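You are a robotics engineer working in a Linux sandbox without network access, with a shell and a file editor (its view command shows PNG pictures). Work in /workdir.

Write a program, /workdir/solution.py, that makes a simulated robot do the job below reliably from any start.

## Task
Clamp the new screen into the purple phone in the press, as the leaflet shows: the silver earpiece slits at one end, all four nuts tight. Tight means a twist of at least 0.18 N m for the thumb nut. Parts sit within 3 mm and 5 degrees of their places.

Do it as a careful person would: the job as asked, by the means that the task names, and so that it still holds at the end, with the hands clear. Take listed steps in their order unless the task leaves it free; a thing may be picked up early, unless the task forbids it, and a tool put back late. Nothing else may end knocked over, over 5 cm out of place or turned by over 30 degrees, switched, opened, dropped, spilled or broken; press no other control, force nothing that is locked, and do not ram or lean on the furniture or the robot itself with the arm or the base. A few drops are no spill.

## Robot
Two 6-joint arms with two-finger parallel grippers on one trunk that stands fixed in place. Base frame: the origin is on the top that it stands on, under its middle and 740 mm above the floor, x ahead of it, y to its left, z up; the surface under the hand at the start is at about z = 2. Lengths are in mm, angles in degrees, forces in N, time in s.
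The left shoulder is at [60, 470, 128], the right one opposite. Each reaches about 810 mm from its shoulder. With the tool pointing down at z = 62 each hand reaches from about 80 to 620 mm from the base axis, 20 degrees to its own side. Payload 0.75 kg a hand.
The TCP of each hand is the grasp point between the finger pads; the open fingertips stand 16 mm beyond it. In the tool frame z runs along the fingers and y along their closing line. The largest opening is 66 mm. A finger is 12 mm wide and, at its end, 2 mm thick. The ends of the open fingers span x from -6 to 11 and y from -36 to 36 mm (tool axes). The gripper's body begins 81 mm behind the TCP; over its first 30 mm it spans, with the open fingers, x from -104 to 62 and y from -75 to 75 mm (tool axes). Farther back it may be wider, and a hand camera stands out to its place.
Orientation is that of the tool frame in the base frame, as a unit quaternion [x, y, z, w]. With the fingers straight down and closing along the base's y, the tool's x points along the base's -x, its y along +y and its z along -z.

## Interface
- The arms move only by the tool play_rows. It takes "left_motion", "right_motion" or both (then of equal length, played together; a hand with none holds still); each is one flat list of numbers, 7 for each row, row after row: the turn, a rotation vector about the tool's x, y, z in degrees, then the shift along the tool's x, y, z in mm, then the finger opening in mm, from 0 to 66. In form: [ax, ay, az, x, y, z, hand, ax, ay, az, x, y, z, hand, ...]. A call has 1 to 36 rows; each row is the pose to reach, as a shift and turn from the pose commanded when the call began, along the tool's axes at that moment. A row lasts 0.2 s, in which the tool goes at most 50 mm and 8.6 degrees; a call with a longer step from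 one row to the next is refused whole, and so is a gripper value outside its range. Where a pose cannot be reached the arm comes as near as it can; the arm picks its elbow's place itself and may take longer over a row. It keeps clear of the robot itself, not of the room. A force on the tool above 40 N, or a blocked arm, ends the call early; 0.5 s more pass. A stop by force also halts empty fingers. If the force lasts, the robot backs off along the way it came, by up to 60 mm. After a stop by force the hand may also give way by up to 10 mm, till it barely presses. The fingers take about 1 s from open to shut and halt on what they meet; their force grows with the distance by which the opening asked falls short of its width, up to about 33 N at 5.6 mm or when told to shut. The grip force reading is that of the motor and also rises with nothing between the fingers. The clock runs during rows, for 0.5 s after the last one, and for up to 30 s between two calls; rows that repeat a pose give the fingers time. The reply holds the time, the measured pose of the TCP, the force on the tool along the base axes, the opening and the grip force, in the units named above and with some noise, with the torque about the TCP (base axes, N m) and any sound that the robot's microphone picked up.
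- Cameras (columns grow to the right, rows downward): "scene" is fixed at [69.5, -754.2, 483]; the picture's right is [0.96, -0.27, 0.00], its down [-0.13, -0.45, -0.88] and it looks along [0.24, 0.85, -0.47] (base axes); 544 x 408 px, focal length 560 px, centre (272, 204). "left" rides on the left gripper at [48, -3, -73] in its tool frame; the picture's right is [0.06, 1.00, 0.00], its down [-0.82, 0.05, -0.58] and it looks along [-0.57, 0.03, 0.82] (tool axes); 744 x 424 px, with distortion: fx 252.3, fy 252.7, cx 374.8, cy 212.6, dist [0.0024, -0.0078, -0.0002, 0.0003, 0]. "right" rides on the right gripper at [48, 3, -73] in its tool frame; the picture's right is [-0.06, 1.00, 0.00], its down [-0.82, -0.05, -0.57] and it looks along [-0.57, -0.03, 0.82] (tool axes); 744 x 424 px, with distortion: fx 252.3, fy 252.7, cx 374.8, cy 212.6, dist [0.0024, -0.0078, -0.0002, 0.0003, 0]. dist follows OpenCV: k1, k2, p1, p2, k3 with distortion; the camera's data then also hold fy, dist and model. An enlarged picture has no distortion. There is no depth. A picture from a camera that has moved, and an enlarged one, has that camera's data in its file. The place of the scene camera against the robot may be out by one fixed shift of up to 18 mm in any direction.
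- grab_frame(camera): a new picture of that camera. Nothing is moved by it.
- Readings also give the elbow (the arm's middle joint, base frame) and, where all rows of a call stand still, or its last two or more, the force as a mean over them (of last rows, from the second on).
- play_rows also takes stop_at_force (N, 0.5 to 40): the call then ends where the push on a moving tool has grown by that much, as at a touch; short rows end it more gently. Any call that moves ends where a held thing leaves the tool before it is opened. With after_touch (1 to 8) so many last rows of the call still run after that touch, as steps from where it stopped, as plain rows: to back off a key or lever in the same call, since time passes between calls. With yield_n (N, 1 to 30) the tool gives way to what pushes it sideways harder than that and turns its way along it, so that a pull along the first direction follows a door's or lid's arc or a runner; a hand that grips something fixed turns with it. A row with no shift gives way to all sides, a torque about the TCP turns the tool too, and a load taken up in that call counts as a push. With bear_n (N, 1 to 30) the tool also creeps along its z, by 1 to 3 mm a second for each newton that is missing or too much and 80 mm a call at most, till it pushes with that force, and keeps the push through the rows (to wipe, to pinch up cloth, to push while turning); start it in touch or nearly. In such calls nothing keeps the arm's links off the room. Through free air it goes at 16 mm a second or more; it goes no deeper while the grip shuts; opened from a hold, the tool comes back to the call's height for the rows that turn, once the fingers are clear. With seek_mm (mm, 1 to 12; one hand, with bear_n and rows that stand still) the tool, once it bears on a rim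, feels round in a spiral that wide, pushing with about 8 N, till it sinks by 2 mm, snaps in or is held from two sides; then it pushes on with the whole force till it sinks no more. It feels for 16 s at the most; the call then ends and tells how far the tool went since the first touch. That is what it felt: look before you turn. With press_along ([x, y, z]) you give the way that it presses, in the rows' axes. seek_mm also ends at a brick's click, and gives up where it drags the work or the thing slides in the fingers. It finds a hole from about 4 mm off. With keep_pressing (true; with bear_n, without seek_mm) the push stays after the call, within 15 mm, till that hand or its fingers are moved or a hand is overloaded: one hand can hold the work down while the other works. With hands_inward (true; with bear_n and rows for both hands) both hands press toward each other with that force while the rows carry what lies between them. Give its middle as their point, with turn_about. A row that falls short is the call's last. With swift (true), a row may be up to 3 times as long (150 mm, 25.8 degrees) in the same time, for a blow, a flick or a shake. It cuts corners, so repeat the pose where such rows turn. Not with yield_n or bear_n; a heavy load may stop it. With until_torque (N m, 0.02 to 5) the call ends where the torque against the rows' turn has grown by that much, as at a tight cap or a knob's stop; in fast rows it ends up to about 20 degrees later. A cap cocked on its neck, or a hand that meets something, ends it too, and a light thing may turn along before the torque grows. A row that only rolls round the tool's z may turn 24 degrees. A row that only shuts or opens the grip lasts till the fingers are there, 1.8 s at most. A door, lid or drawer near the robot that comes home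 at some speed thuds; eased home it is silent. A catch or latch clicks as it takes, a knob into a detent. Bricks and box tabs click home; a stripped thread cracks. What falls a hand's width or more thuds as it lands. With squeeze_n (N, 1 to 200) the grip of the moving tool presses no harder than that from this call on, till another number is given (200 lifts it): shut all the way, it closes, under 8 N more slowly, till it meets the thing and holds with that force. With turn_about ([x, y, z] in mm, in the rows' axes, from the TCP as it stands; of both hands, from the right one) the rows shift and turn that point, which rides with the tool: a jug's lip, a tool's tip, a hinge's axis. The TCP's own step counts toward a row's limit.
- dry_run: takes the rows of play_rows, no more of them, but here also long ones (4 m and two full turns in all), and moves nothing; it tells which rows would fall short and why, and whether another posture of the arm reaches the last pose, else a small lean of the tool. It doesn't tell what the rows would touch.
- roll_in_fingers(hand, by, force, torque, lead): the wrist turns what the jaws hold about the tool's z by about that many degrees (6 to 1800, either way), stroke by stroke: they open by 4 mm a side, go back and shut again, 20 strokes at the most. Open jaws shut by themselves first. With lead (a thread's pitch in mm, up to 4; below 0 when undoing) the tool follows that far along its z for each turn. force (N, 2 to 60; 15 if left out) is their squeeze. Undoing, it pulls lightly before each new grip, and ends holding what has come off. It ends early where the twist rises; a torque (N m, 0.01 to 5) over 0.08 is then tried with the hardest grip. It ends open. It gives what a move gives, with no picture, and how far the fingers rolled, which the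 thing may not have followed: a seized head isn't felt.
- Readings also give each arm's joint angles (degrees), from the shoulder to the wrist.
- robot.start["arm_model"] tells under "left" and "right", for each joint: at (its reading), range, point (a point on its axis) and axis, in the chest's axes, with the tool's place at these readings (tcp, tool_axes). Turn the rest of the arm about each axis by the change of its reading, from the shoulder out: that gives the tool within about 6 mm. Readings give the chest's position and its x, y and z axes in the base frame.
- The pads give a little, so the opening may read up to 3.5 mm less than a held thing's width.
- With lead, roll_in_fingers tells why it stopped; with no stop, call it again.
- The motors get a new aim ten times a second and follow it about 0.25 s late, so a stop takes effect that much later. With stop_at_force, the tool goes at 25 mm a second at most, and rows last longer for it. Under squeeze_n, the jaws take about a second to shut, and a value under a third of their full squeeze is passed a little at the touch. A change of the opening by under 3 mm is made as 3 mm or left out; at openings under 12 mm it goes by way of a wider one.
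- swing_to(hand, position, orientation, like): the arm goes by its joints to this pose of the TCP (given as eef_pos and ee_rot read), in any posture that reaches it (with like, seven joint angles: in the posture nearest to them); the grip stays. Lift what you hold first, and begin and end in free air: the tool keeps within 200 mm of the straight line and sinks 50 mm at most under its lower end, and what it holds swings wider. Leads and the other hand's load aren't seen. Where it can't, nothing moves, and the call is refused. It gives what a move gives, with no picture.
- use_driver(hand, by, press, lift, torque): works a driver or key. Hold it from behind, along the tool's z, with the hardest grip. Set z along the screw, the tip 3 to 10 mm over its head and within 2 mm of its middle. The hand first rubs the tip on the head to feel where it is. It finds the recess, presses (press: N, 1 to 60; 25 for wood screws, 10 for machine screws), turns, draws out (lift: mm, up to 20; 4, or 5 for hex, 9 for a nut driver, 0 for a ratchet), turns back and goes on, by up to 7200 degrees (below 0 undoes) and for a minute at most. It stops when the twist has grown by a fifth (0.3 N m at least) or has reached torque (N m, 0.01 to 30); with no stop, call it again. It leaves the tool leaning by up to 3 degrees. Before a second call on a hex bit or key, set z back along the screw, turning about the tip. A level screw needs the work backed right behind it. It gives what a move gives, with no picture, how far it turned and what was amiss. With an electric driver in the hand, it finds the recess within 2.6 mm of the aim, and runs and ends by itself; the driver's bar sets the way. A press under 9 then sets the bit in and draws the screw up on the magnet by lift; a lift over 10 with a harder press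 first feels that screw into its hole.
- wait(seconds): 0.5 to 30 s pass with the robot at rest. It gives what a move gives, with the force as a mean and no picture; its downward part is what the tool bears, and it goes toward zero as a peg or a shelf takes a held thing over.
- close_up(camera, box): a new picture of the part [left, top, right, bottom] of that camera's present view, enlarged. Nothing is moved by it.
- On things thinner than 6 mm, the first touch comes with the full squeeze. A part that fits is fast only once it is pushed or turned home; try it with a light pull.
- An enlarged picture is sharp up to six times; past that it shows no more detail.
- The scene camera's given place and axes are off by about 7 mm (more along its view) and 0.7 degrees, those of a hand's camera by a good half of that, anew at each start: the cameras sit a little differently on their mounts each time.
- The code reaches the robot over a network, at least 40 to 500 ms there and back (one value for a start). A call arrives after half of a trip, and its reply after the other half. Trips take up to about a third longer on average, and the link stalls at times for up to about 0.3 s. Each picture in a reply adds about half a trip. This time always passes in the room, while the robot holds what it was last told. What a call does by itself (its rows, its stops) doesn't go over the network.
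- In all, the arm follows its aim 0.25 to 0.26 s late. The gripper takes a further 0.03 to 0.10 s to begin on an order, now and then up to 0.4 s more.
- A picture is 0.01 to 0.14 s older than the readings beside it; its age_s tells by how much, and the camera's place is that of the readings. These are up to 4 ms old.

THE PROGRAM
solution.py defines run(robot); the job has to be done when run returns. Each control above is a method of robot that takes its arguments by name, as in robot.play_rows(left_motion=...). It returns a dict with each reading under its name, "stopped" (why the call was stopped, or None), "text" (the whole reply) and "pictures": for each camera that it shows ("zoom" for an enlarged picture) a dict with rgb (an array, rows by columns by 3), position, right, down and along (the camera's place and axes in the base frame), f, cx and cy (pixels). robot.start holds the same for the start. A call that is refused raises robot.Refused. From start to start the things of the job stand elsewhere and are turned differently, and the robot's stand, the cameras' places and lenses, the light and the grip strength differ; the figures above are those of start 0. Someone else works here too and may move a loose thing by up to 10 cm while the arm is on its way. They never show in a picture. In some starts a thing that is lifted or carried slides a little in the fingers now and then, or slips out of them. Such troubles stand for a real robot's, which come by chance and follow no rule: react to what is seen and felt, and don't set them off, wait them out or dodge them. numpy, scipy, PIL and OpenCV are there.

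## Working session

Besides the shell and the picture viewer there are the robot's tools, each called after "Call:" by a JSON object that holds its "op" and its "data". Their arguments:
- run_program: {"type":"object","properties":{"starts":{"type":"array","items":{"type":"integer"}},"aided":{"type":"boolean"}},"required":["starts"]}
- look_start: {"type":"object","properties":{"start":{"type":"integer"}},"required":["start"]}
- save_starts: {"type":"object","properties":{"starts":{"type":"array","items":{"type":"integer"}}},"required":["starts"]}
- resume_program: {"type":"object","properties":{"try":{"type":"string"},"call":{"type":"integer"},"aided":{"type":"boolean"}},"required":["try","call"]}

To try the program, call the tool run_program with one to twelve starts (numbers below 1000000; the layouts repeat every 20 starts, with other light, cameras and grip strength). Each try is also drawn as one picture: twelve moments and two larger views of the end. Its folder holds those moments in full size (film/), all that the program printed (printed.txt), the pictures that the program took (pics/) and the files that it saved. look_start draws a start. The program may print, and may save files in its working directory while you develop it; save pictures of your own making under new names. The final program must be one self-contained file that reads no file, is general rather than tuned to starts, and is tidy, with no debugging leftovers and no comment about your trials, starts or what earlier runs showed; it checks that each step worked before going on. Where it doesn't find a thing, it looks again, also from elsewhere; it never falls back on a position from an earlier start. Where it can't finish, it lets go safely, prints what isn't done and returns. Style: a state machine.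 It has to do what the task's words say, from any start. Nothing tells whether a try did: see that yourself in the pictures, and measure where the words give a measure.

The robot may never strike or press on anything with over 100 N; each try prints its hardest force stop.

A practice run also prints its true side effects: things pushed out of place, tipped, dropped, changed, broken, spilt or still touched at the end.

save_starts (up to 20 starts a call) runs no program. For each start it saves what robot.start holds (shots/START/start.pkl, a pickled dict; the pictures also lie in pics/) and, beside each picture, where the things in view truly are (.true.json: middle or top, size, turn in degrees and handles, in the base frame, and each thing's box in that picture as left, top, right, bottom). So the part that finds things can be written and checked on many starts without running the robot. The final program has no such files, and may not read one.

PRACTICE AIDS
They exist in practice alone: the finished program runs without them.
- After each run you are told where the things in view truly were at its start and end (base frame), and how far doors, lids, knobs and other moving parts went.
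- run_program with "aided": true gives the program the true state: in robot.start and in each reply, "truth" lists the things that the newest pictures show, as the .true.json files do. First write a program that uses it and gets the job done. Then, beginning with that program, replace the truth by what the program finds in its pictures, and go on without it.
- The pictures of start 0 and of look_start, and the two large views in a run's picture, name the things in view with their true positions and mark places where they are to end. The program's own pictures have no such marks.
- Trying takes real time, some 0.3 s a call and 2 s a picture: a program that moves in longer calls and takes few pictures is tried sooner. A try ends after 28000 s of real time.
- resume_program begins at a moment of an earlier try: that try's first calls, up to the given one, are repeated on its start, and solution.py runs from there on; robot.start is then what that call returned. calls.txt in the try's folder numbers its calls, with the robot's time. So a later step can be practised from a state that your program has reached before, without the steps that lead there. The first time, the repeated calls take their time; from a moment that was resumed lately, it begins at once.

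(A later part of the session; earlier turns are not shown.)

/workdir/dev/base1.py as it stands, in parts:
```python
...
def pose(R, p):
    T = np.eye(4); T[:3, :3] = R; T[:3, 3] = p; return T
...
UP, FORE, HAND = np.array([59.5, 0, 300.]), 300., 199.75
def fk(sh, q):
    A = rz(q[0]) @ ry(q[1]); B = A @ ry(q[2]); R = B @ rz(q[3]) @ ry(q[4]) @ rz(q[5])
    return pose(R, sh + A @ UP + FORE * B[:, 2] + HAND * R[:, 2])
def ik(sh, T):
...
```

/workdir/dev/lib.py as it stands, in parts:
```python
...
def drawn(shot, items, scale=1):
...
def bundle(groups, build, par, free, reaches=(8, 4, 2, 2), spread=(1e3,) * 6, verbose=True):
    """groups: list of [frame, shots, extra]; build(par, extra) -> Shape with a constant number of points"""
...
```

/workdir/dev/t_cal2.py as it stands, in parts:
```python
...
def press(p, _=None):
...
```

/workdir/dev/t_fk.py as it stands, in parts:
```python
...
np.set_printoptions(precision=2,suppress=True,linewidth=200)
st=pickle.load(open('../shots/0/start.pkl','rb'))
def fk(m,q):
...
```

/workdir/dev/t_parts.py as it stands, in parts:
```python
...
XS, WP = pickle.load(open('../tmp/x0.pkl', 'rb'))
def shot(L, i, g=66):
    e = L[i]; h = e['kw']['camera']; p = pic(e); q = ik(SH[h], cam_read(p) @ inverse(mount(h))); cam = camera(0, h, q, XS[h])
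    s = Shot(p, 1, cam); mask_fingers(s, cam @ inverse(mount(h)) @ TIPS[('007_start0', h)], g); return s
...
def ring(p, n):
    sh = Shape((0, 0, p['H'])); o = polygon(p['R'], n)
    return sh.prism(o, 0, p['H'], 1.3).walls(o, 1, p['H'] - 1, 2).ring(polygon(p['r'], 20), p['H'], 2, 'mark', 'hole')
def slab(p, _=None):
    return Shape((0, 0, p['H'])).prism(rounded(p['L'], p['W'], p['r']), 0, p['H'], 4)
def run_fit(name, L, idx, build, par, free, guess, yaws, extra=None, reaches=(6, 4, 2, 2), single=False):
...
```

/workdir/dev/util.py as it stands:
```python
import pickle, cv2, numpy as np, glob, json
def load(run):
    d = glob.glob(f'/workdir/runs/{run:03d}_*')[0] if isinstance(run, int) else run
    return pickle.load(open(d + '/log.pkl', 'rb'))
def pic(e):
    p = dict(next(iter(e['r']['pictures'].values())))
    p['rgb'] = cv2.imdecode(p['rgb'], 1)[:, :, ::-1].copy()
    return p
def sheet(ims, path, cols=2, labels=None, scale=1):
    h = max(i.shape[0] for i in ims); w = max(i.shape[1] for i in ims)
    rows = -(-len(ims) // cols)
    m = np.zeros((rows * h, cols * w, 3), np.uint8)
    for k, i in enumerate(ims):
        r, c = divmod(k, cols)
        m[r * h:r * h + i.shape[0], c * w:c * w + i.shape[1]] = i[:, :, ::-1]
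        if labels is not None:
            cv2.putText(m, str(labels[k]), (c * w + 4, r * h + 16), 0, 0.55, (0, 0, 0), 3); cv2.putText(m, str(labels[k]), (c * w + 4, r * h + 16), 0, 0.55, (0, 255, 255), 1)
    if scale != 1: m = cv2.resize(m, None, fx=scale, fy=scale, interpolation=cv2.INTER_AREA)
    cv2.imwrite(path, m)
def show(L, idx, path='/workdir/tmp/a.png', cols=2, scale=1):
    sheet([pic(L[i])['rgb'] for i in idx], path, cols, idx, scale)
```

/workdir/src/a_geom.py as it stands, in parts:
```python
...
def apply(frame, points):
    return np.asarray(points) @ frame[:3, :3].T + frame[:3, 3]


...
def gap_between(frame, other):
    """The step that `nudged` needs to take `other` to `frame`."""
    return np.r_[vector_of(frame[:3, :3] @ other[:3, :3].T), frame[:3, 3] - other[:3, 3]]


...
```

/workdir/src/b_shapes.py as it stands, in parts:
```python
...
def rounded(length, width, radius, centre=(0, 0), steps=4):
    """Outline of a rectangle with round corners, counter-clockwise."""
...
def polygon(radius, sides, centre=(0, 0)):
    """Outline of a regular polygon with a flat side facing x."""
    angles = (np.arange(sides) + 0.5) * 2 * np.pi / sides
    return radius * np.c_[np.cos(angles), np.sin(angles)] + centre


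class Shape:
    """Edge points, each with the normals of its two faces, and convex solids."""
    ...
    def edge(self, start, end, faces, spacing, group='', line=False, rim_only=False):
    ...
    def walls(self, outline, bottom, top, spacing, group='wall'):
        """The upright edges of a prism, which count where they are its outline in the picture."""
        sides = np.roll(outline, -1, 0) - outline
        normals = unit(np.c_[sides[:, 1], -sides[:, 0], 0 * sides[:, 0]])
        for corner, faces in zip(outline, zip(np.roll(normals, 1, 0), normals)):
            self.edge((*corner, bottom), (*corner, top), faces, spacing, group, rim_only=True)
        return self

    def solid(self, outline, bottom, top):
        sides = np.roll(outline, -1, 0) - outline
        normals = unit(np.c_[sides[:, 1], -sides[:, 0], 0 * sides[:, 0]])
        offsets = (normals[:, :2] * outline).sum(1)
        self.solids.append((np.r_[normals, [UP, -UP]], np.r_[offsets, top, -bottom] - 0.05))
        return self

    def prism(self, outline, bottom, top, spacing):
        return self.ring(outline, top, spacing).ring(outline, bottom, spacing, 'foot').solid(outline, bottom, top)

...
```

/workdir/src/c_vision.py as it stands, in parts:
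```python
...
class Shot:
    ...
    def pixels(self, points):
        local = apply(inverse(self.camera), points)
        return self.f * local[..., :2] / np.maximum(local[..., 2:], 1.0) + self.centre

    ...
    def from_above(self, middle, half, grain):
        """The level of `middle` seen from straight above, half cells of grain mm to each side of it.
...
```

View /workdir/tmp/a.png

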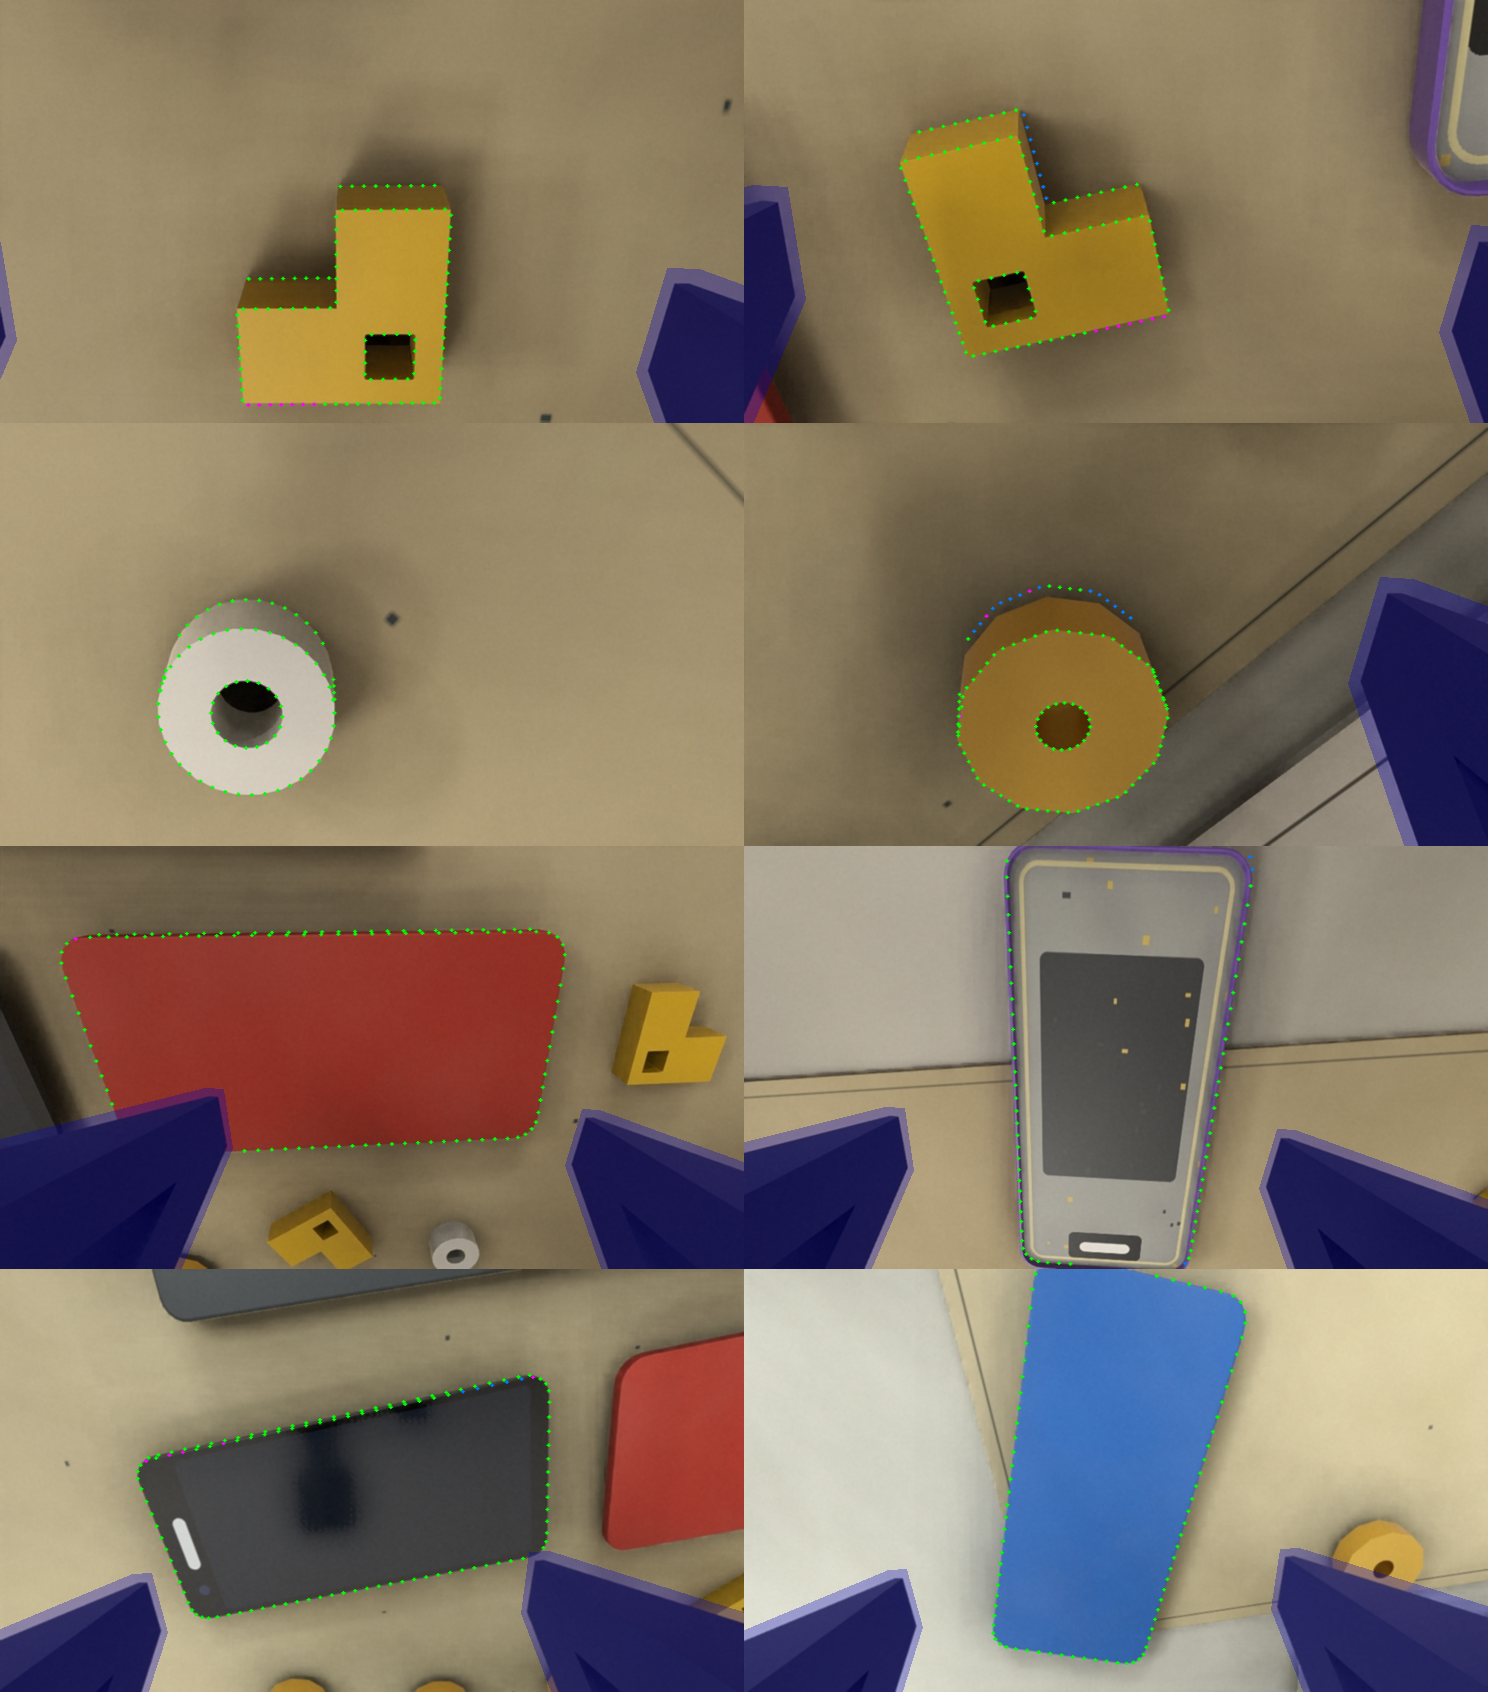

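```bash
cd /workdir/dev; cat > t_parts2.py <<'EOF'
from t_parts import *
L6, L5 = load(6), load(5); ims = []
ss = [shot(L5, i) for i, e in enumerate(L5) if e['r']['pictures'] and e['tag'] == 'press' and e['kw']['camera'] == 'left']
print(len(ss), set(str(e['tag'])[:12] for e in L5 if e['r']['pictures']))
gs = []
for s in ss:
    if s.f < 253: gs.append([WP.copy(), [], None])
    else: gs[-1][1].append(s)
gs = [g for g in gs if g[1]]
for g in gs: g[0] = Fit(g[1], press(PAR), g[0], (1, 1, 1, 3, 3, 3), reaches=(12, 6, 3)).frame
par = bundle(gs, press, PAR, 'W r H Lo Wo ro zo bx by bh br0 br px py ph ps'.split(), (6, 4, 2, 2), spread=(1, 1, 1, 3, 3, 3))
for g in gs: print(gap_between(g[0], WP))
def stop(p, _=None):
    H = p['H']; sh = Shape((-6, -6, H)); o, o2, e, e2, i, i2 = (p[k] for k in 'o o2 e e2 i i2'.split()); e = 27 - o
    L = np.array([(o, o2), (-e, o2), (-e, -i2), (-i, -i2), (-i, -e2), (o, -e2)])
    sh.ring(L, H, 1.5).ring(L, p['z0'], 1.5, 'foot').ring(rounded(p['hole'], p['hole'], 0), H, 1.5, 'mark', 'hole')
    sh.solid(rounded(o + e, o2 + i2, 0, ((o - e) / 2, (o2 - i2) / 2)), 0, H).solid(rounded(o + i, o2 + e2, 0, ((o - i) / 2, (o2 - e2) / 2)), 0, H)
    return sh
for idx, at in (([51, 55, 59], (363, 215, 0)), ([63], (276, 228, 0))):
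    p, g, im = run_fit('stop', L6, idx, stop, dict(o=7.1, o2=7.1, i=7.2, i2=7.2, e=19.9, e2=19.9, H=11, z0=0, hole=6.6), ['o', 'o2', 'i', 'i2', 'e2', 'z0', 'hole'], at, range(0, 360, 6)); ims += im[:1]
def nut(p, n):
    sh = Shape((0, 0, 14)); o = polygon(p['R'], n)
    return sh.prism(o, p['z0'], 14, 1.3).walls(o, 6, 13, 2).ring(polygon(p['r'], 20), 14, 2, 'mark', 'hole')
p, g, im = run_fit('nut', L6, [96], nut, dict(R=13, r=3.3, z0=3.5), ['r', 'z0'], (457, 57, 0), range(0, 30, 3), 12); ims += im
# flat views of the phone, the screen and the plate
def flatview(s, X, z, half=(70, 36), k=5):
    x, y = np.meshgrid(np.arange(-half[0] * k, half[0] * k) / k, -np.arange(-half[1] * k, half[1] * k) / k)
    px = s.pixels(apply(X, np.dstack([x, y, 0 * x + z]))).astype(np.float32); im = cv2.remap(s.image, px[..., 0], px[..., 1], cv2.INTER_CUBIC).clip(0, 255).astype(np.uint8)
    for u in range(-60, 61, 10): im[:6, (u + half[0]) * k] = (255, 0, 0)
    for u in range(-30, 31, 10): im[(u + half[1]) * k, :6] = (255, 0, 0)
    return im
p, g, im = run_fit('phone', L6, [67, 71, 75], slab, dict(L=126, W=60, r=7, H=8), ['W', 'r'], (338, 336, 0), range(260, 270, 3)); ims += [flatview(a[1][0], a[0], 6.5) for a in g]
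p, g, im = run_fit('screen', L5, [126, 130], slab, dict(L=123, W=57, r=5.8, H=3), ['W', 'r'], (369, -25, 7), range(270, 280, 2)); ims += [flatview(a[1][0], a[0], 3) for a in g]
sheet(ims, '../tmp/a.png', 2)
EOF
time python3 t_parts2.py
```

```text
48 {'phone', 'screen', 'nut', 'press', 'fingers', 'blue', 'red', 'stop', 'spacer', 'plate'}
4258 med 0.153 inl 0.98 W=129.535(0.01) r=5.331(0.05) H=14.000(12.65) Lo=125.456(0.03) Wo=59.665(0.01) ro=6.293(0.03) zo=0.716(0.04) bx=31.987(0.01) by=45.986(0.02) bh=50.365(0.04) br0=2.083(0.00) br=3.019(0.00) px=70.765(0.02) py=37.796(0.02) ph=9.396(0.05) ps=3.728(0.01)
[ 0.07 -0.02  0.01  0.05  0.14 -0.28]
[ 0.11 -0.07  0.03 -0.45  0.32 -0.3 ]
[-0.17  0.06 -0.01  0.13  0.12  0.02]
[-0.07 -0.02  0.03 -0.12  0.25 -0.33]
[-0.13  0.19  0.04  0.12 -0.24  0.09]
[ 0.07  0.2   0.02 -0.22 -0.15  0.03]
[-0.05  0.24  0.01  0.11 -0.49 -0.07]
[ 0.07  0.19 -0.01 -0.16 -0.31 -0.01]
stop 0.72 0.83 [363.83 215.16   0.28] [-0.2   1.94 -0.  ] -87.1
stop 0.75 0.77 [363.91 215.42   0.56] [ 2.05 -0.24  0.  ] -87.0
stop 0.69 0.83 [363.87 214.97  -0.06] [ 0.47 -1.1  -0.  ] -87.3
328 med 0.113 inl 0.97 o=7.004(0.01) o2=6.997(0.02) i=7.073(0.02) i2=7.099(0.02) e2=19.999(0.02) z0=0.012(0.06) hole=6.641(0.02)
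     [363.96 215.09   0.16] [-0.09  1.52 -0.  ] -87.4
     [364.05 215.26   0.35] [ 1.63 -0.32  0.  ] -86.8
     [363.82 214.83   0.1 ] [ 0.4  -0.52  0.  ] -87.2
stop 0.74 0.85 [272.29 239.45   0.27] [-0.46  0.5  -0.  ] 40.8
103 med 0.046 inl 1.0 o=7.075(0.02) o2=7.013(0.02) i=6.949(0.03) i2=6.960(0.03) e2=19.948(0.05) z0=0.025(0.16) hole=6.633(0.03)
     [272.25 239.57   0.38] [-0.36  0.44 -0.  ] 40.8
nut 0.83 0.97 [456.79  57.45   0.6 ] [-0.42 -0.67  0.  ] 8.7
106 med 0.063 inl 0.99 r=3.354(0.01) z0=3.860(0.07)
     [456.58  57.59   0.85] [-0.16 -0.38  0.  ] 8.8
phone 0.72 0.71 [338.08 331.92  -3.53] [ 2.62  1.84 -0.  ] -95.8
phone 0.75 0.69 [338.37 336.62  -0.87] [-1.61 -0.07  0.  ] -96.5
phone 0.72 1.0 [338.34 335.86  -1.71] [ 0.83  0.28 -0.  ] -95.4
255 med 0.212 inl 0.85 W=59.695(0.06) r=6.541(0.16)
     [337.98 331.99  -3.39] [2.76 1.8  0.  ] -95.8
     [338.48 336.51  -0.81] [-1.42 -0.01  0.  ] -96.2
     [338.3  335.38  -1.08] [ 0.78  0.25 -0.  ] -95.4
screen 0.93 0.92 [369.6  -25.22   6.5 ] [-0.03  0.99 -0.  ] -86.5
screen 0.91 1.0 [369.4  -24.94   5.92] [0.7  0.45 0.  ] -86.2
217 med 0.106 inl 0.98 W=56.904(0.05) r=5.798(0.10)
     [369.56 -25.22   6.55] [-0.02  0.83 -0.  ] -86.5
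     [369.34 -24.94   6.07] [0.6  0.32 0.  ] -86.3
real	0m3.924s
user	0m3.788s
sys	0m0.277s
```

View /workdir/tmp/a.png

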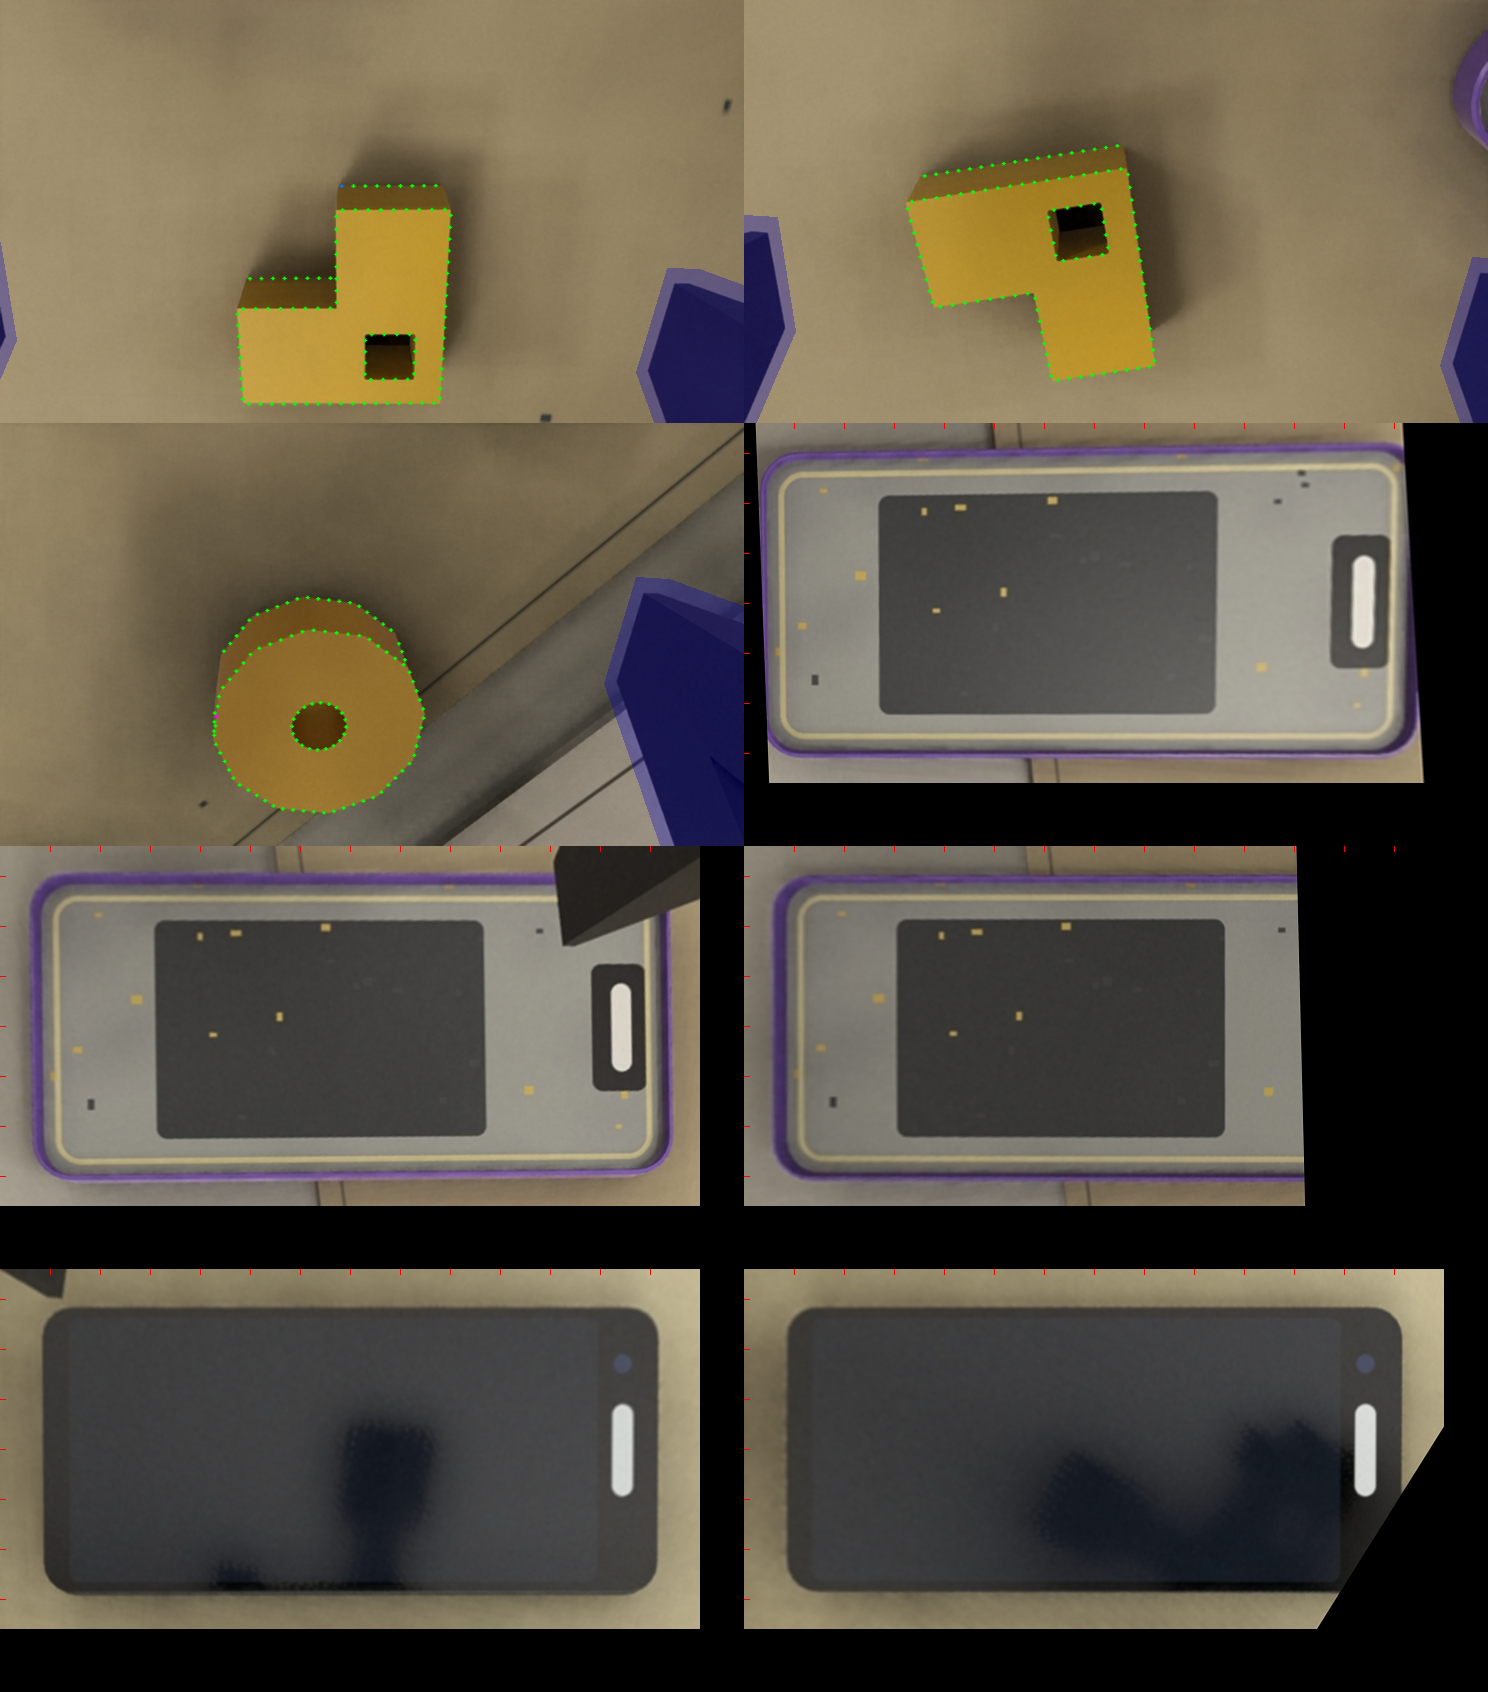

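```bash
cd /workdir/dev; cat > t_parts3.py <<'EOF'
from t_parts import *
L6, L5 = load(6), load(5); ims = []
def phone(p, _=None):
    sh = Shape((0, 0, 7)); o = rounded(p['L'], p['W'], p['r']); zf = p['zf']
    sh.ring(o, p['H'], 4).ring(o, p['z0'], 4, 'foot').solid(o, 0, zf - .2)
    sh.ring(rounded(p['bl'], p['bw'], 2, (p['bx'], 0), 1), zf, 4, 'mark', 'battery')
    sh.ring(rounded(p['sl'], p['sw'], 1.99, (p['sx'], 0), 2), p['zs'], 2, 'mark', 'slit')
    sh.edge((p['px'], -10, p['zs']), (p['px'], 10, p['zs']), (UP, UP), 3, 'slit')
    for s in (1, -1): sh.edge((50.5, s * p['py'], p['zs']), (56.5, s * p['py'], p['zs']), (UP, UP), 2, 'slit')
    return sh
par = dict(L=126, W=60, r=7, H=8, z0=0, zf=6, zs=6, bl=66, bw=43.5, bx=-6, sl=4.2, sw=18, sx=54.4, px=48.5, py=12.7)
p, g, im = run_fit('phone', L6, [67, 71, 75], phone, par, 'W r z0 zf zs bl bw bx sl sw sx px py'.split(), (338, 336, 0), np.arange(262, 268, 1.5)); ims += im[:2]
def screen(p, _=None):
    return slab(p).ring(rounded(p['sl'], p['sw'], 1.99, (p['sx'], 0), 2), 3, 2, 'mark', 'slit')
p, g, im = run_fit('screen', L5, [126, 130], screen, dict(L=123, W=57, r=5.8, H=3, sl=4.2, sw=18.4, sx=54.4), 'W r sl sw sx'.split(), (369, -25, 7), range(270, 280, 2)); ims += im[:1]
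def plate(p, _=None):
    sh = Shape((0, 0, p['t'])); o = rounded(p['L'], p['W'], 0)
    sh.ring(o, p['t'], 5).ring(o, 0, 5, 'foot')
    for sx in (1, -1):
        for sy in (1, -1): sh.ring(polygon(p['h'], 12, (sx * p['bx'], sy * p['by'])), p['t'], 3, 'mark', 'hole')
    k = polygon(p['R'], 24)
    return sh.ring(k, p['H'], 4, 'top', 'knob').ring(k, p['zk'], 4, 'foot', 'knobfoot').solid(k, p['zk'], p['H'])
p, g, im = run_fit('plate', L5, [118, 122], plate, dict(L=120, W=116, t=6, h=4, bx=32, by=46, R=15, H=35, zk=20), 'W t h bx by R H zk'.split(), (175, -224, 0), range(100, 125, 2), reaches=(10, 6, 4, 2, 2)); 
ims += [drawn(a[1][0], [(plate(p), a[0])], 2)[0:848, 250:1100] for a in g]
sheet(ims[:3], '../tmp/a.png', 2); sheet(ims[3:] + [cv2.resize(pic(L5[i])['rgb'], None, fx=2, fy=2, interpolation=cv2.INTER_CUBIC)[0:848, 250:1100] for i in (118, 122)], '../tmp/b.png', 2)
EOF
time python3 t_parts3.py
```

```text
phone 0.82 0.95 [338.48 335.82  -0.25] [ 0.06 -0.27 -0.  ] -95.4
phone 0.84 0.93 [338.28 336.45  -0.94] [-0.81 -0.66  0.  ] -95.6
phone 0.75 0.92 [338.06 336.04  -0.38] [-0.76 -0.04 -0.  ] -95.6
464 med 0.093 inl 0.94 W=60.202(0.05) r=7.375(0.11) z0=1.909(0.31) zf=5.837(0.09) zs=5.658(0.14) bl=66.030(0.07) bw=43.617(0.05) bx=-6.454(0.04) sl=4.145(0.05) sw=18.006(0.09) sx=54.371(0.06) px=48.333(0.07) py=12.888(0.04)
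     [338.42 335.32  -0.58] [ 0.04 -0.25 -0.  ] -95.4
     [338.24 336.16  -0.9 ] [-0.2  -0.29  0.  ] -95.5
     [337.99 335.74  -0.49] [-0.27 -0.09 -0.  ] -95.6
screen 0.93 0.9 [369.58 -25.24   6.5 ] [-0.02  0.93 -0.  ] -86.6
screen 0.91 0.94 [369.36 -24.76   5.94] [0.43 0.32 0.  ] -86.3
262 med 0.094 inl 0.95 W=56.837(0.05) r=5.796(0.10) sl=4.223(0.04) sw=18.545(0.09) sx=54.284(0.03)
     [369.5  -25.3    6.68] [0.08 0.77 0.  ] -86.5
     [369.28 -24.88   6.23] [0.35 0.18 0.  ] -86.4
plate 0.45 0.78 [ 178.16 -225.68    4.43] [-0.02 -0.15 -0.  ] 112.6
plate 0.38 0.77 [ 178.   -225.33    4.54] [-0.14  0.11  0.  ] 112.7
335 med 0.116 inl 0.96 W=116.127(0.08) t=5.977(0.84) h=4.216(0.02) bx=32.029(0.04) by=46.179(0.05) R=16.075(0.04) H=29.119(0.85) zk=14.558(0.87)
     [ 178.19 -225.63    4.47] [-0.14  0.05 -0.  ] 112.6
     [ 178.   -225.33    4.5 ] [-0.14  0.14 -0.  ] 112.7
real	0m1.506s
user	0m1.631s
sys	0m0.071s
```

View /workdir/tmp/b.png

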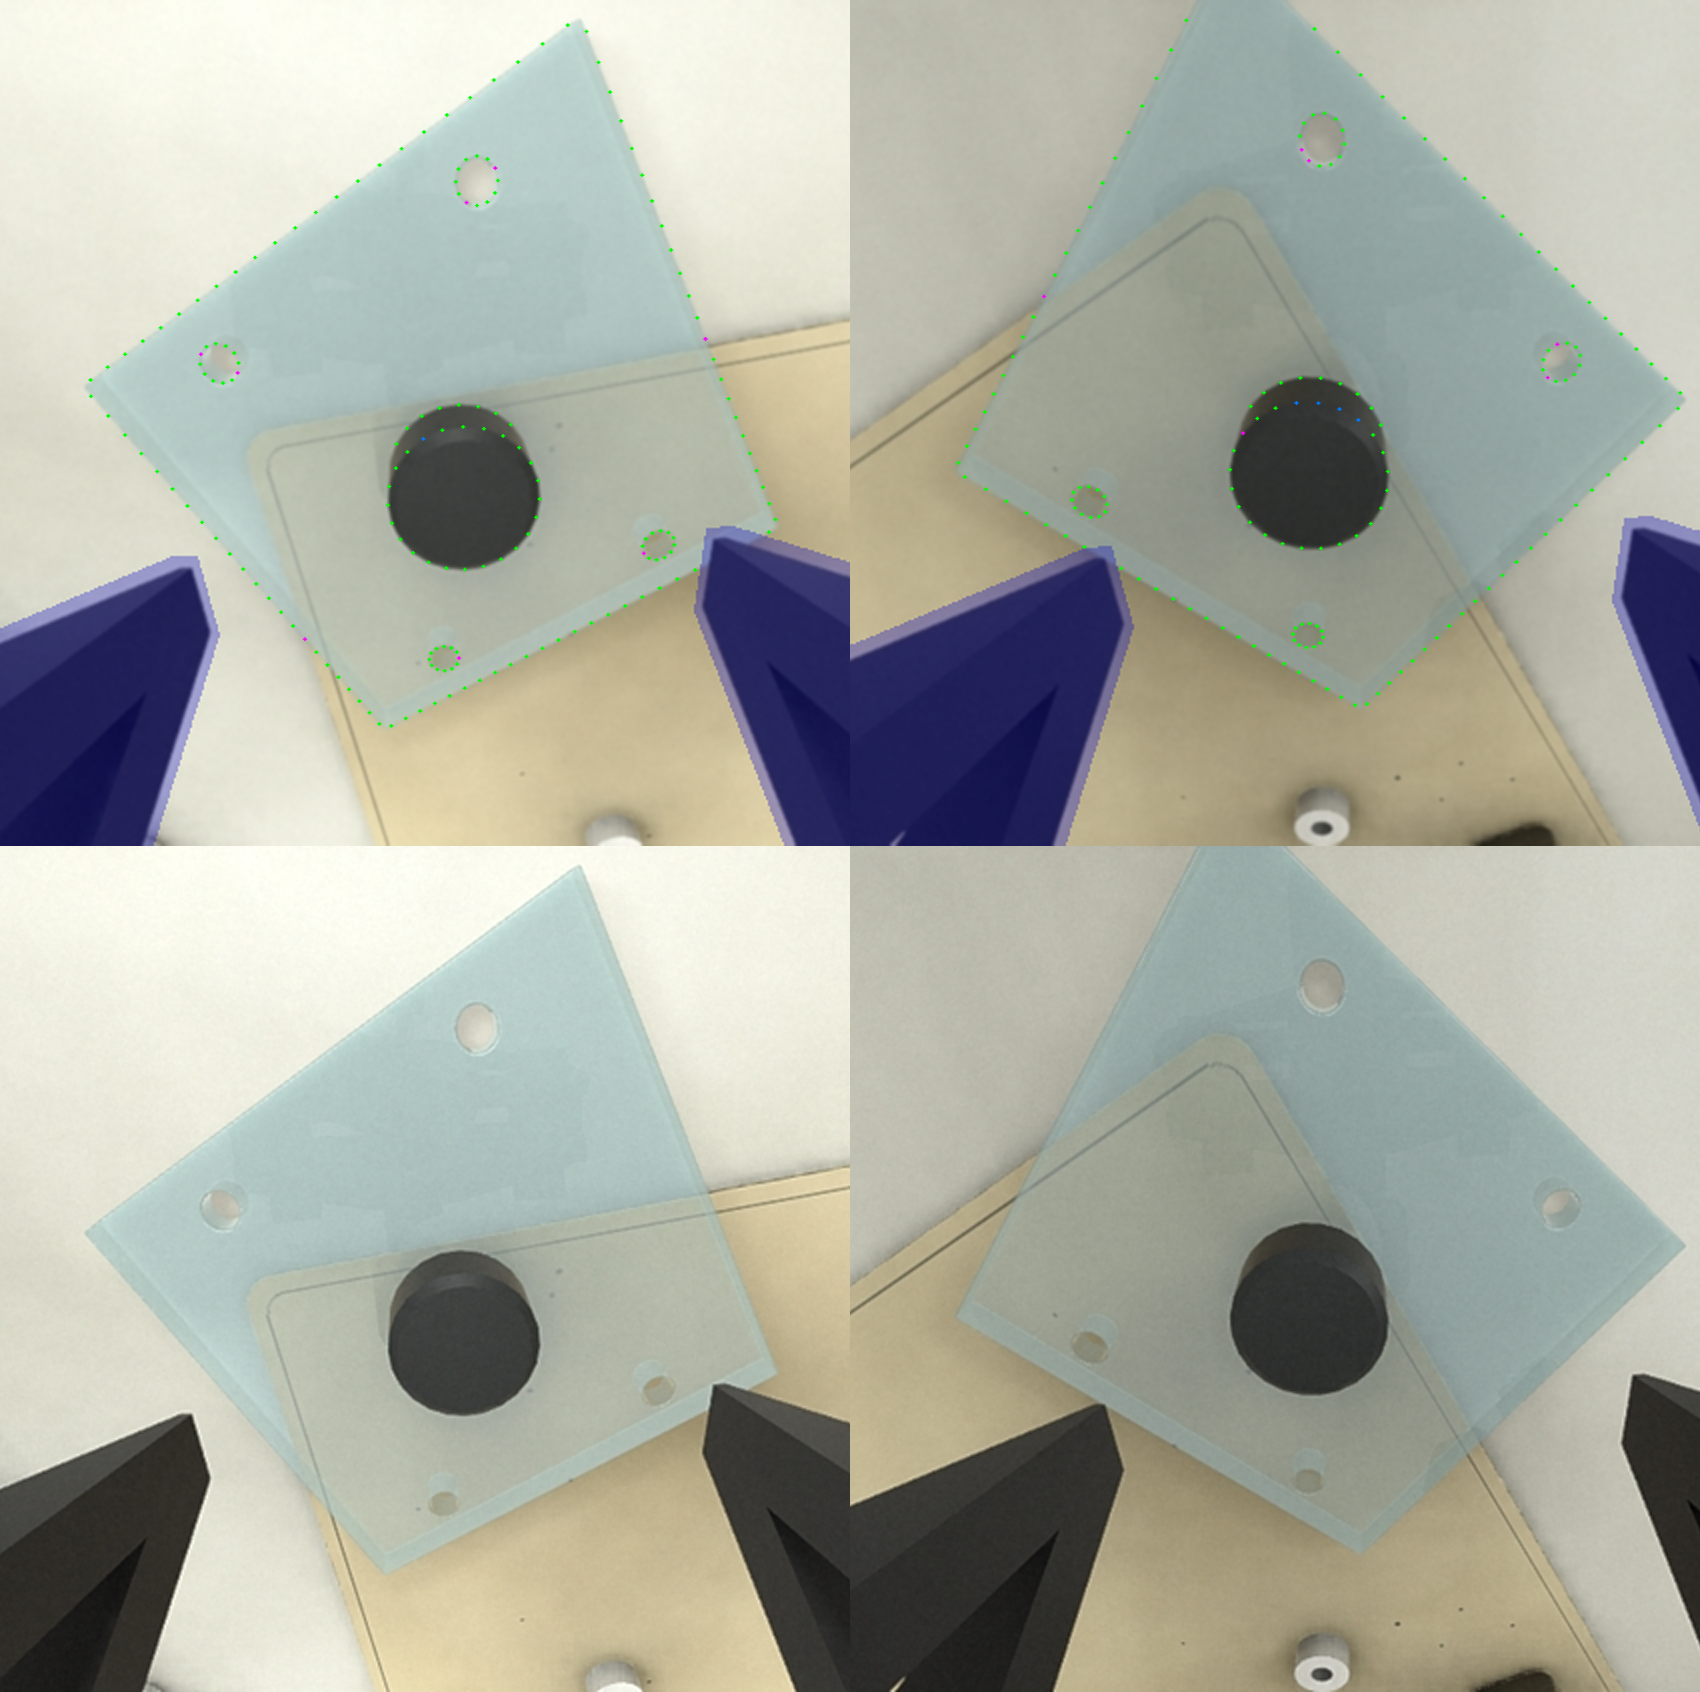

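```bash
cd /workdir/dev; python3 -c "
from lib import *
from base1 import fk, ik
sh=np.array([60,470,128.])
for s in (0,6):
  L=load(f'../runs/007_start{s}')
  for e in L:
    if isinstance(e['tag'],dict) and e['tag'].get('tag') in ('rep','ramp'):
        r=e['r']; T=pose(Rotation.from_quat(r['left_ee_rot']).as_matrix(), r['left_eef_pos']); q=ik(sh,T); qc=e['tag']['qs'][-1]
        print(e['tag']['tag'], gap_between(T,fk(sh,qc)), qc-np.array(r['left_joint angles'])[[0,1,3,4,5,6]]*[-1,1,1,-1,1,-1], r['left_force'])
print(L[-1]['r']['text']); print(L[-1]['r']['left_joint angles'], q)
"; head -c 1500 ../runs/007_start0/calls.txt
```

```text
rep [ 0.97  0.76 -0.1  -4.2   2.6  -6.8 ] [ 0.2  -0.32 -0.97  0.2   0.09  0.1 ] [-3.5, 6.0, -2.3]
rep [ 0.81  0.72 -0.   -3.1   2.7  -6.7 ] [ 0.1  -0.32 -0.97  0.2   0.09 -0.  ] [-3.8, 5.4, -1.7]
rep [ 1.17  0.65 -0.16 -3.    3.1  -6.6 ] [ 0.2  -0.32 -0.87 -0.   -0.11  0.1 ] [-3.3, 5.6, -2.0]
rep [ 0.93  0.92  0.25 -3.8   2.   -6.5 ] [ 0.2  -0.42 -0.77  0.3  -0.11  0.3 ] [-3.7, 5.0, -1.3]
ramp [ 0.93  0.92  0.25 -3.7   1.9  -6.4 ] [ 0.2  -0.42 -0.77  0.3  -0.21  0.3 ] [-3.6, 5.3, -2.0]
ramp [ 0.82  0.99  0.28 -4.37  1.81 -6.23] [ 0.22 -0.4  -0.75  0.42 -0.09  0.32] [-4.2, 5.5, -2.1]
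ramp [ 0.9   0.94 -0.2  -4.83  1.61 -7.07] [ 0.34 -0.48 -0.83  0.34 -0.07  0.04] [-5.5, 5.7, -1.1]
ramp [ 0.79  1.01 -0.17 -4.8   1.82 -7.  ] [ 0.26 -0.36 -0.91  0.36  0.05 -0.04] [-3.3, 3.2, -0.8]
ramp [ 0.88  0.96 -0.14 -4.17  2.01 -6.84] [ 0.18 -0.34 -0.89  0.28 -0.03 -0.12] [-4.4, 6.0, -2.1]
ramp [ 0.77  1.03 -0.11 -3.74  1.5  -7.07] [ 0.2  -0.52 -0.77  0.4   0.09 -0.2 ] [-4.9, 5.8, -2.6]
ramp [ 0.85  0.99 -0.24 -3.9   2.09 -7.2 ] [ 0.22 -0.4  -0.85  0.32  0.01 -0.18] [-3.8, 5.0, -1.7]
ramp [ 0.74  1.05 -0.21 -4.27  1.47 -6.84] [ 0.24 -0.38 -0.93  0.44  0.13 -0.16] [-4.8, 5.2, -2.6]
ramp [ 0.83  1.   -0.28 -4.54  1.95 -7.27] [ 0.26 -0.36 -1.01  0.36  0.15 -0.14] [-3.5, 5.6, -1.6]
ramp [ 0.85  0.86 -0.25 -4.5   2.32 -7.2 ] [ 0.28 -0.34 -1.09  0.28  0.17 -0.12] [-3.9, 5.4, -1.8]
ramp [ 0.9   0.96 -0.22 -4.87  2.69 -7.34] [ 0.2  -0.22 -1.07  0.4   0.09 -0.1 ] [-4.3, 4.3, -2.3]
ramp [ 0.94  1.07 -0.2  -5.24  2.66 -7.37] [ 0.22 -0.2  -1.15  0.42  0.01 -0.08] [-4.4, 5.3, -1.9]
ramp [ 0.82  1.14 -0.17 -5.31  2.62 -6.8 ] [ 0.24 -0.28 -1.03  0.44 -0.07 -0.06] [-4.6, 5.0, -1.9]
ramp [ 0.93  0.68 -0.3  -4.27  3.07 -7.04] [ 0.26 -0.16 -1.21  0.16  0.15 -0.14] [-3.1, 3.9, -1.0]
rep [ 0.91  0.66  0.25 -2.1   3.4  -7.8 ] [-0.1  -0.42 -1.07  0.1   0.29  0.1 ] [-4.7, 5.3, -2.0]
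rep [ 0.86  0.57  0.1  -2.2   4.3  -7.6 ] [-0.1  -0.12 -1.27  0.1   0.39 -0.1 ] [-3.7, 5.5, -1.6]
rep [ 0.71  0.78  0.1  -2.4   3.5  -7.4 ] [-0.1  -0.22 -1.17  0.3   0.29 -0.1 ] [-3.3, 5.1, -2.1]
rep [ 1.23  0.75 -0.   -3.6   1.9  -7.3 ] [ 0.3  -0.62 -0.67 -0.   -0.11  0.2 ] [-4.6, 6.0, -2.1]
ramp [ 1.17  0.65 -0.16 -3.5   1.9  -7.2 ] [ 0.3  -0.62 -0.57 -0.   -0.11  0.2 ] [-2.9, 4.3, -1.6]
ramp [ 1.12  0.82 -0.13 -3.97  2.11 -7.23] [ 0.32 -0.5  -0.75  0.12 -0.09  0.22] [-3.7, 3.1, -1.3]
ramp [ 1.    0.89 -0.1  -4.53  1.91 -7.27] [ 0.34 -0.38 -0.93  0.24  0.03  0.24] [-2.3, 4.0, -0.2]
ramp [ 0.99  0.9   0.09 -4.4   2.62 -6.6 ] [ 0.16 -0.26 -0.91  0.36 -0.05  0.06] [-4.3, 5.3, -2.2]
ramp [ 0.86  0.71 -0.04 -4.37  2.71 -6.74] [ 0.28 -0.14 -1.09  0.08  0.07  0.18] [-3.0, 5.3, -1.8]
ramp [ 0.91  0.82  0.15 -4.24  2.   -6.77] [ 0.3  -0.32 -0.87  0.2  -0.01  0.3 ] [-2.9, 4.7, -1.0]
ramp [ 0.79  0.88  0.18 -3.7   3.09 -6.6 ] [ 0.02 -0.2  -1.05  0.32  0.11  0.12] [-3.7, 4.9, -1.2]
ramp [ 0.68  0.95  0.2  -4.17  2.87 -6.74] [ 0.04 -0.18 -1.03  0.44  0.13  0.14] [-4.4, 5.3, -1.1]
ramp [ 1.12  0.83 -0.02 -3.34  3.55 -7.67] [ 0.06 -0.46 -1.01  0.06 -0.05  0.06] [-3.7, 5.6, -2.0]
ramp [ 1.01  0.9  -0.05 -4.2   2.82 -7.6 ] [ 0.18 -0.44 -0.99  0.18 -0.03  0.08] [-4.0, 4.6, -2.5]
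ramp [ 0.9   0.96 -0.12 -4.27  2.39 -7.64] [ 0.2  -0.42 -0.97  0.3   0.09 -0.  ] [-4.7, 4.8, -2.3]
ramp [ 0.78  1.03 -0.1  -4.24  2.66 -7.07] [ 0.12 -0.3  -0.95  0.42  0.01 -0.08] [-4.3, 5.4, -2.2]
ramp [ 0.67  1.09 -0.17 -4.31  1.82 -7.  ] [ 0.14 -0.38 -0.93  0.54  0.03 -0.06] [-4.6, 5.0, -1.5]
ramp [ 1.21  0.91 -0.2  -3.87  2.47 -6.94] [ 0.26 -0.46 -0.81  0.06 -0.25 -0.04] [-3.7, 4.9, -2.1]
t: 105.6
left_eef_pos: [262.6, 155.3, 144.8]
left_ee_rot: [0.504, 0.863, 0.02, -0.012]
left_force: [-3.7, 4.9, -2.1]
left_wrist_torque: [-0.09, -0.02, 0.09]
left_grip_width: 65.9
left_grasp_force: 0.1
left_joint angles: [58.0, 6.2, 0.0, 98.4, -1.5, 77.7, -2.3]
left_elbow: [109.0, 391.8, 420.0]
right_eef_pos: [280.3, -329.8, 226.1]
right_ee_rot: [-0.258, 0.966, -0.002, -0.01]
right_force: [0.6, 0.8, -1.0]
right_wrist_torque: [-0.03, -0.05, -0.03]
right_grip_width: 65.9
right_grasp_force: 0.1
right_joint angles: [32.4, -17.7, 0.0, 108.8, 0.1, 90.1, 2.4]
right_elbow: [30.9, -487.9, 432.3]
left joints allow a turn about the tool's z of: [170.0, -170.0]
chest position: [0.2, -0.0, 128.0]
chest axes: [[1.0, 0.0, 0.0], [0.0, 1.0, 0.0], [0.0, 0.0, 1.0]]
[58.0, 6.2, 0.0, 98.4, -1.5, 77.7, -2.3] [-57.97   6.26  98.3    1.42  77.73   2.27]
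1 1.9 s swing_to
2 3.4 s swing_to
3 6.2 s play_rows
4 7.0 s play_rows
5 7.1 s grab_frame
6 9.3 s play_rows
7 10.1 s play_rows
8 10.2 s grab_frame
9 12.1 s play_rows
10 12.9 s play_rows
11 13.0 s grab_frame
12 14.5 s play_rows
13 15.3 s play_rows
14 15.4 s grab_frame
15 17.0 s play_rows
16 17.8 s play_rows
17 17.9 s grab_frame
18 20.0 s play_rows
19 20.8 s play_rows
20 20.9 s grab_frame
21 22.5 s play_rows
22 23.3 s play_rows
23 23.4 s grab_frame
24 25.0 s play_rows
25 25.8 s play_rows
26 25.9 s grab_frame
27 28.4 s play_rows
28 29.2 s play_rows
29 29.3 s grab_frame
30 31.0 s play_rows
31 31.8 s play_rows
32 31.9 s grab_frame
33 33.9 s play_rows
34 34.7 s play_rows
35 34.8 s grab_frame
36 39.3 s play_rows
37 40.1 s play_rows
38 40.2 s grab_frame
39 43.7 s play_rows
40 44.7 s play_rows
41 44.8 s grab_frame
42 44.9 s close_up
43 46.4 s play_rows
44 46.5 s grab_frame
45 46.7 s close_up
46 48.1 s play_rows
47 48.9 s swing_to
48 51.7 s play_rows
49 52.5 s play_rows
50 52.6 s grab_frame
51 54.7 s play_rows
52 55.5 s play_rows
53 55.6 s grab_frame
54 57.5 s play_rows
55 58.3 s play_rows
56 58.4 s grab_frame
57 59.8 s play_rows
58 60.6 s play_rows
59 60.7 s grab_frame
60 62.4 s play_rows
61 63.2 s play_rows
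62 63.3 s grab_frame
63 65.4 s play_rows
64 66.2 s play_rows
65 66.3 s grab_frame
66 67.7 s play_rows
67 68.5 s play_rows
68 68.6 s grab_frame
69 70.3 s play_rows
70 71.1 s play_rows
71 71.2 s grab_frame
72 73.5 s play_rows
73 74.3 s play_rows
74 74.4 s grab_frame
75 76.1 s play_ro
```

```bash
cd /workdir/dev; cat > t_obst.py <<'EOF'
from t_parts import *
L = load('../runs/007_start0')
acc = np.zeros((701, 701, 3)); best = np.full((701, 701), -1.)
for i, e in enumerate(L):
    if e['tag'] == 'cal':
        s = shot(L, i); v, k = s.from_above(np.array([300, 0, 0.]), 350, 2)
        x, y = np.meshgrid(300 + (np.arange(701) - 350) * 2, (np.arange(701) - 350) * 2)
        w = k * s.eye[2] / np.sqrt((x - s.eye[0]) ** 2 + (y - s.eye[1]) ** 2 + s.eye[2] ** 2)
        m = w > best; acc[m] = v[m]; best[m] = w[m]
im = acc.clip(0, 255).astype(np.uint8)
for u in range(-400, 1001, 100): im[:, min((u + 400) // 2, 700)] //= 2; cv2.putText(im, str(u), ((u + 400) // 2, 12), 0, .35, (255, 0, 0))
for u in range(-700, 701, 100): im[min((u + 700) // 2, 700)] //= 2; cv2.putText(im, str(u), (150, (u + 700) // 2), 0, .35, (255, 0, 0))
cv2.imwrite('../tmp/a.png', cv2.resize(im[:, 130:620, ::-1], None, fx=1.6, fy=1.6))
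st = pickle.load(open('../shots/0/start.pkl', 'rb'))
sheet([st['pictures'][h]['rgb'] for h in ('left', 'right')] + [pic(L[i])['rgb'] for i in (49, 52, 58, 61)], '../tmp/b.png', 2, ['L', 'R', 49, 52, 58, 61])
EOF
python3 t_obst.py
```

```text
(no output)
```

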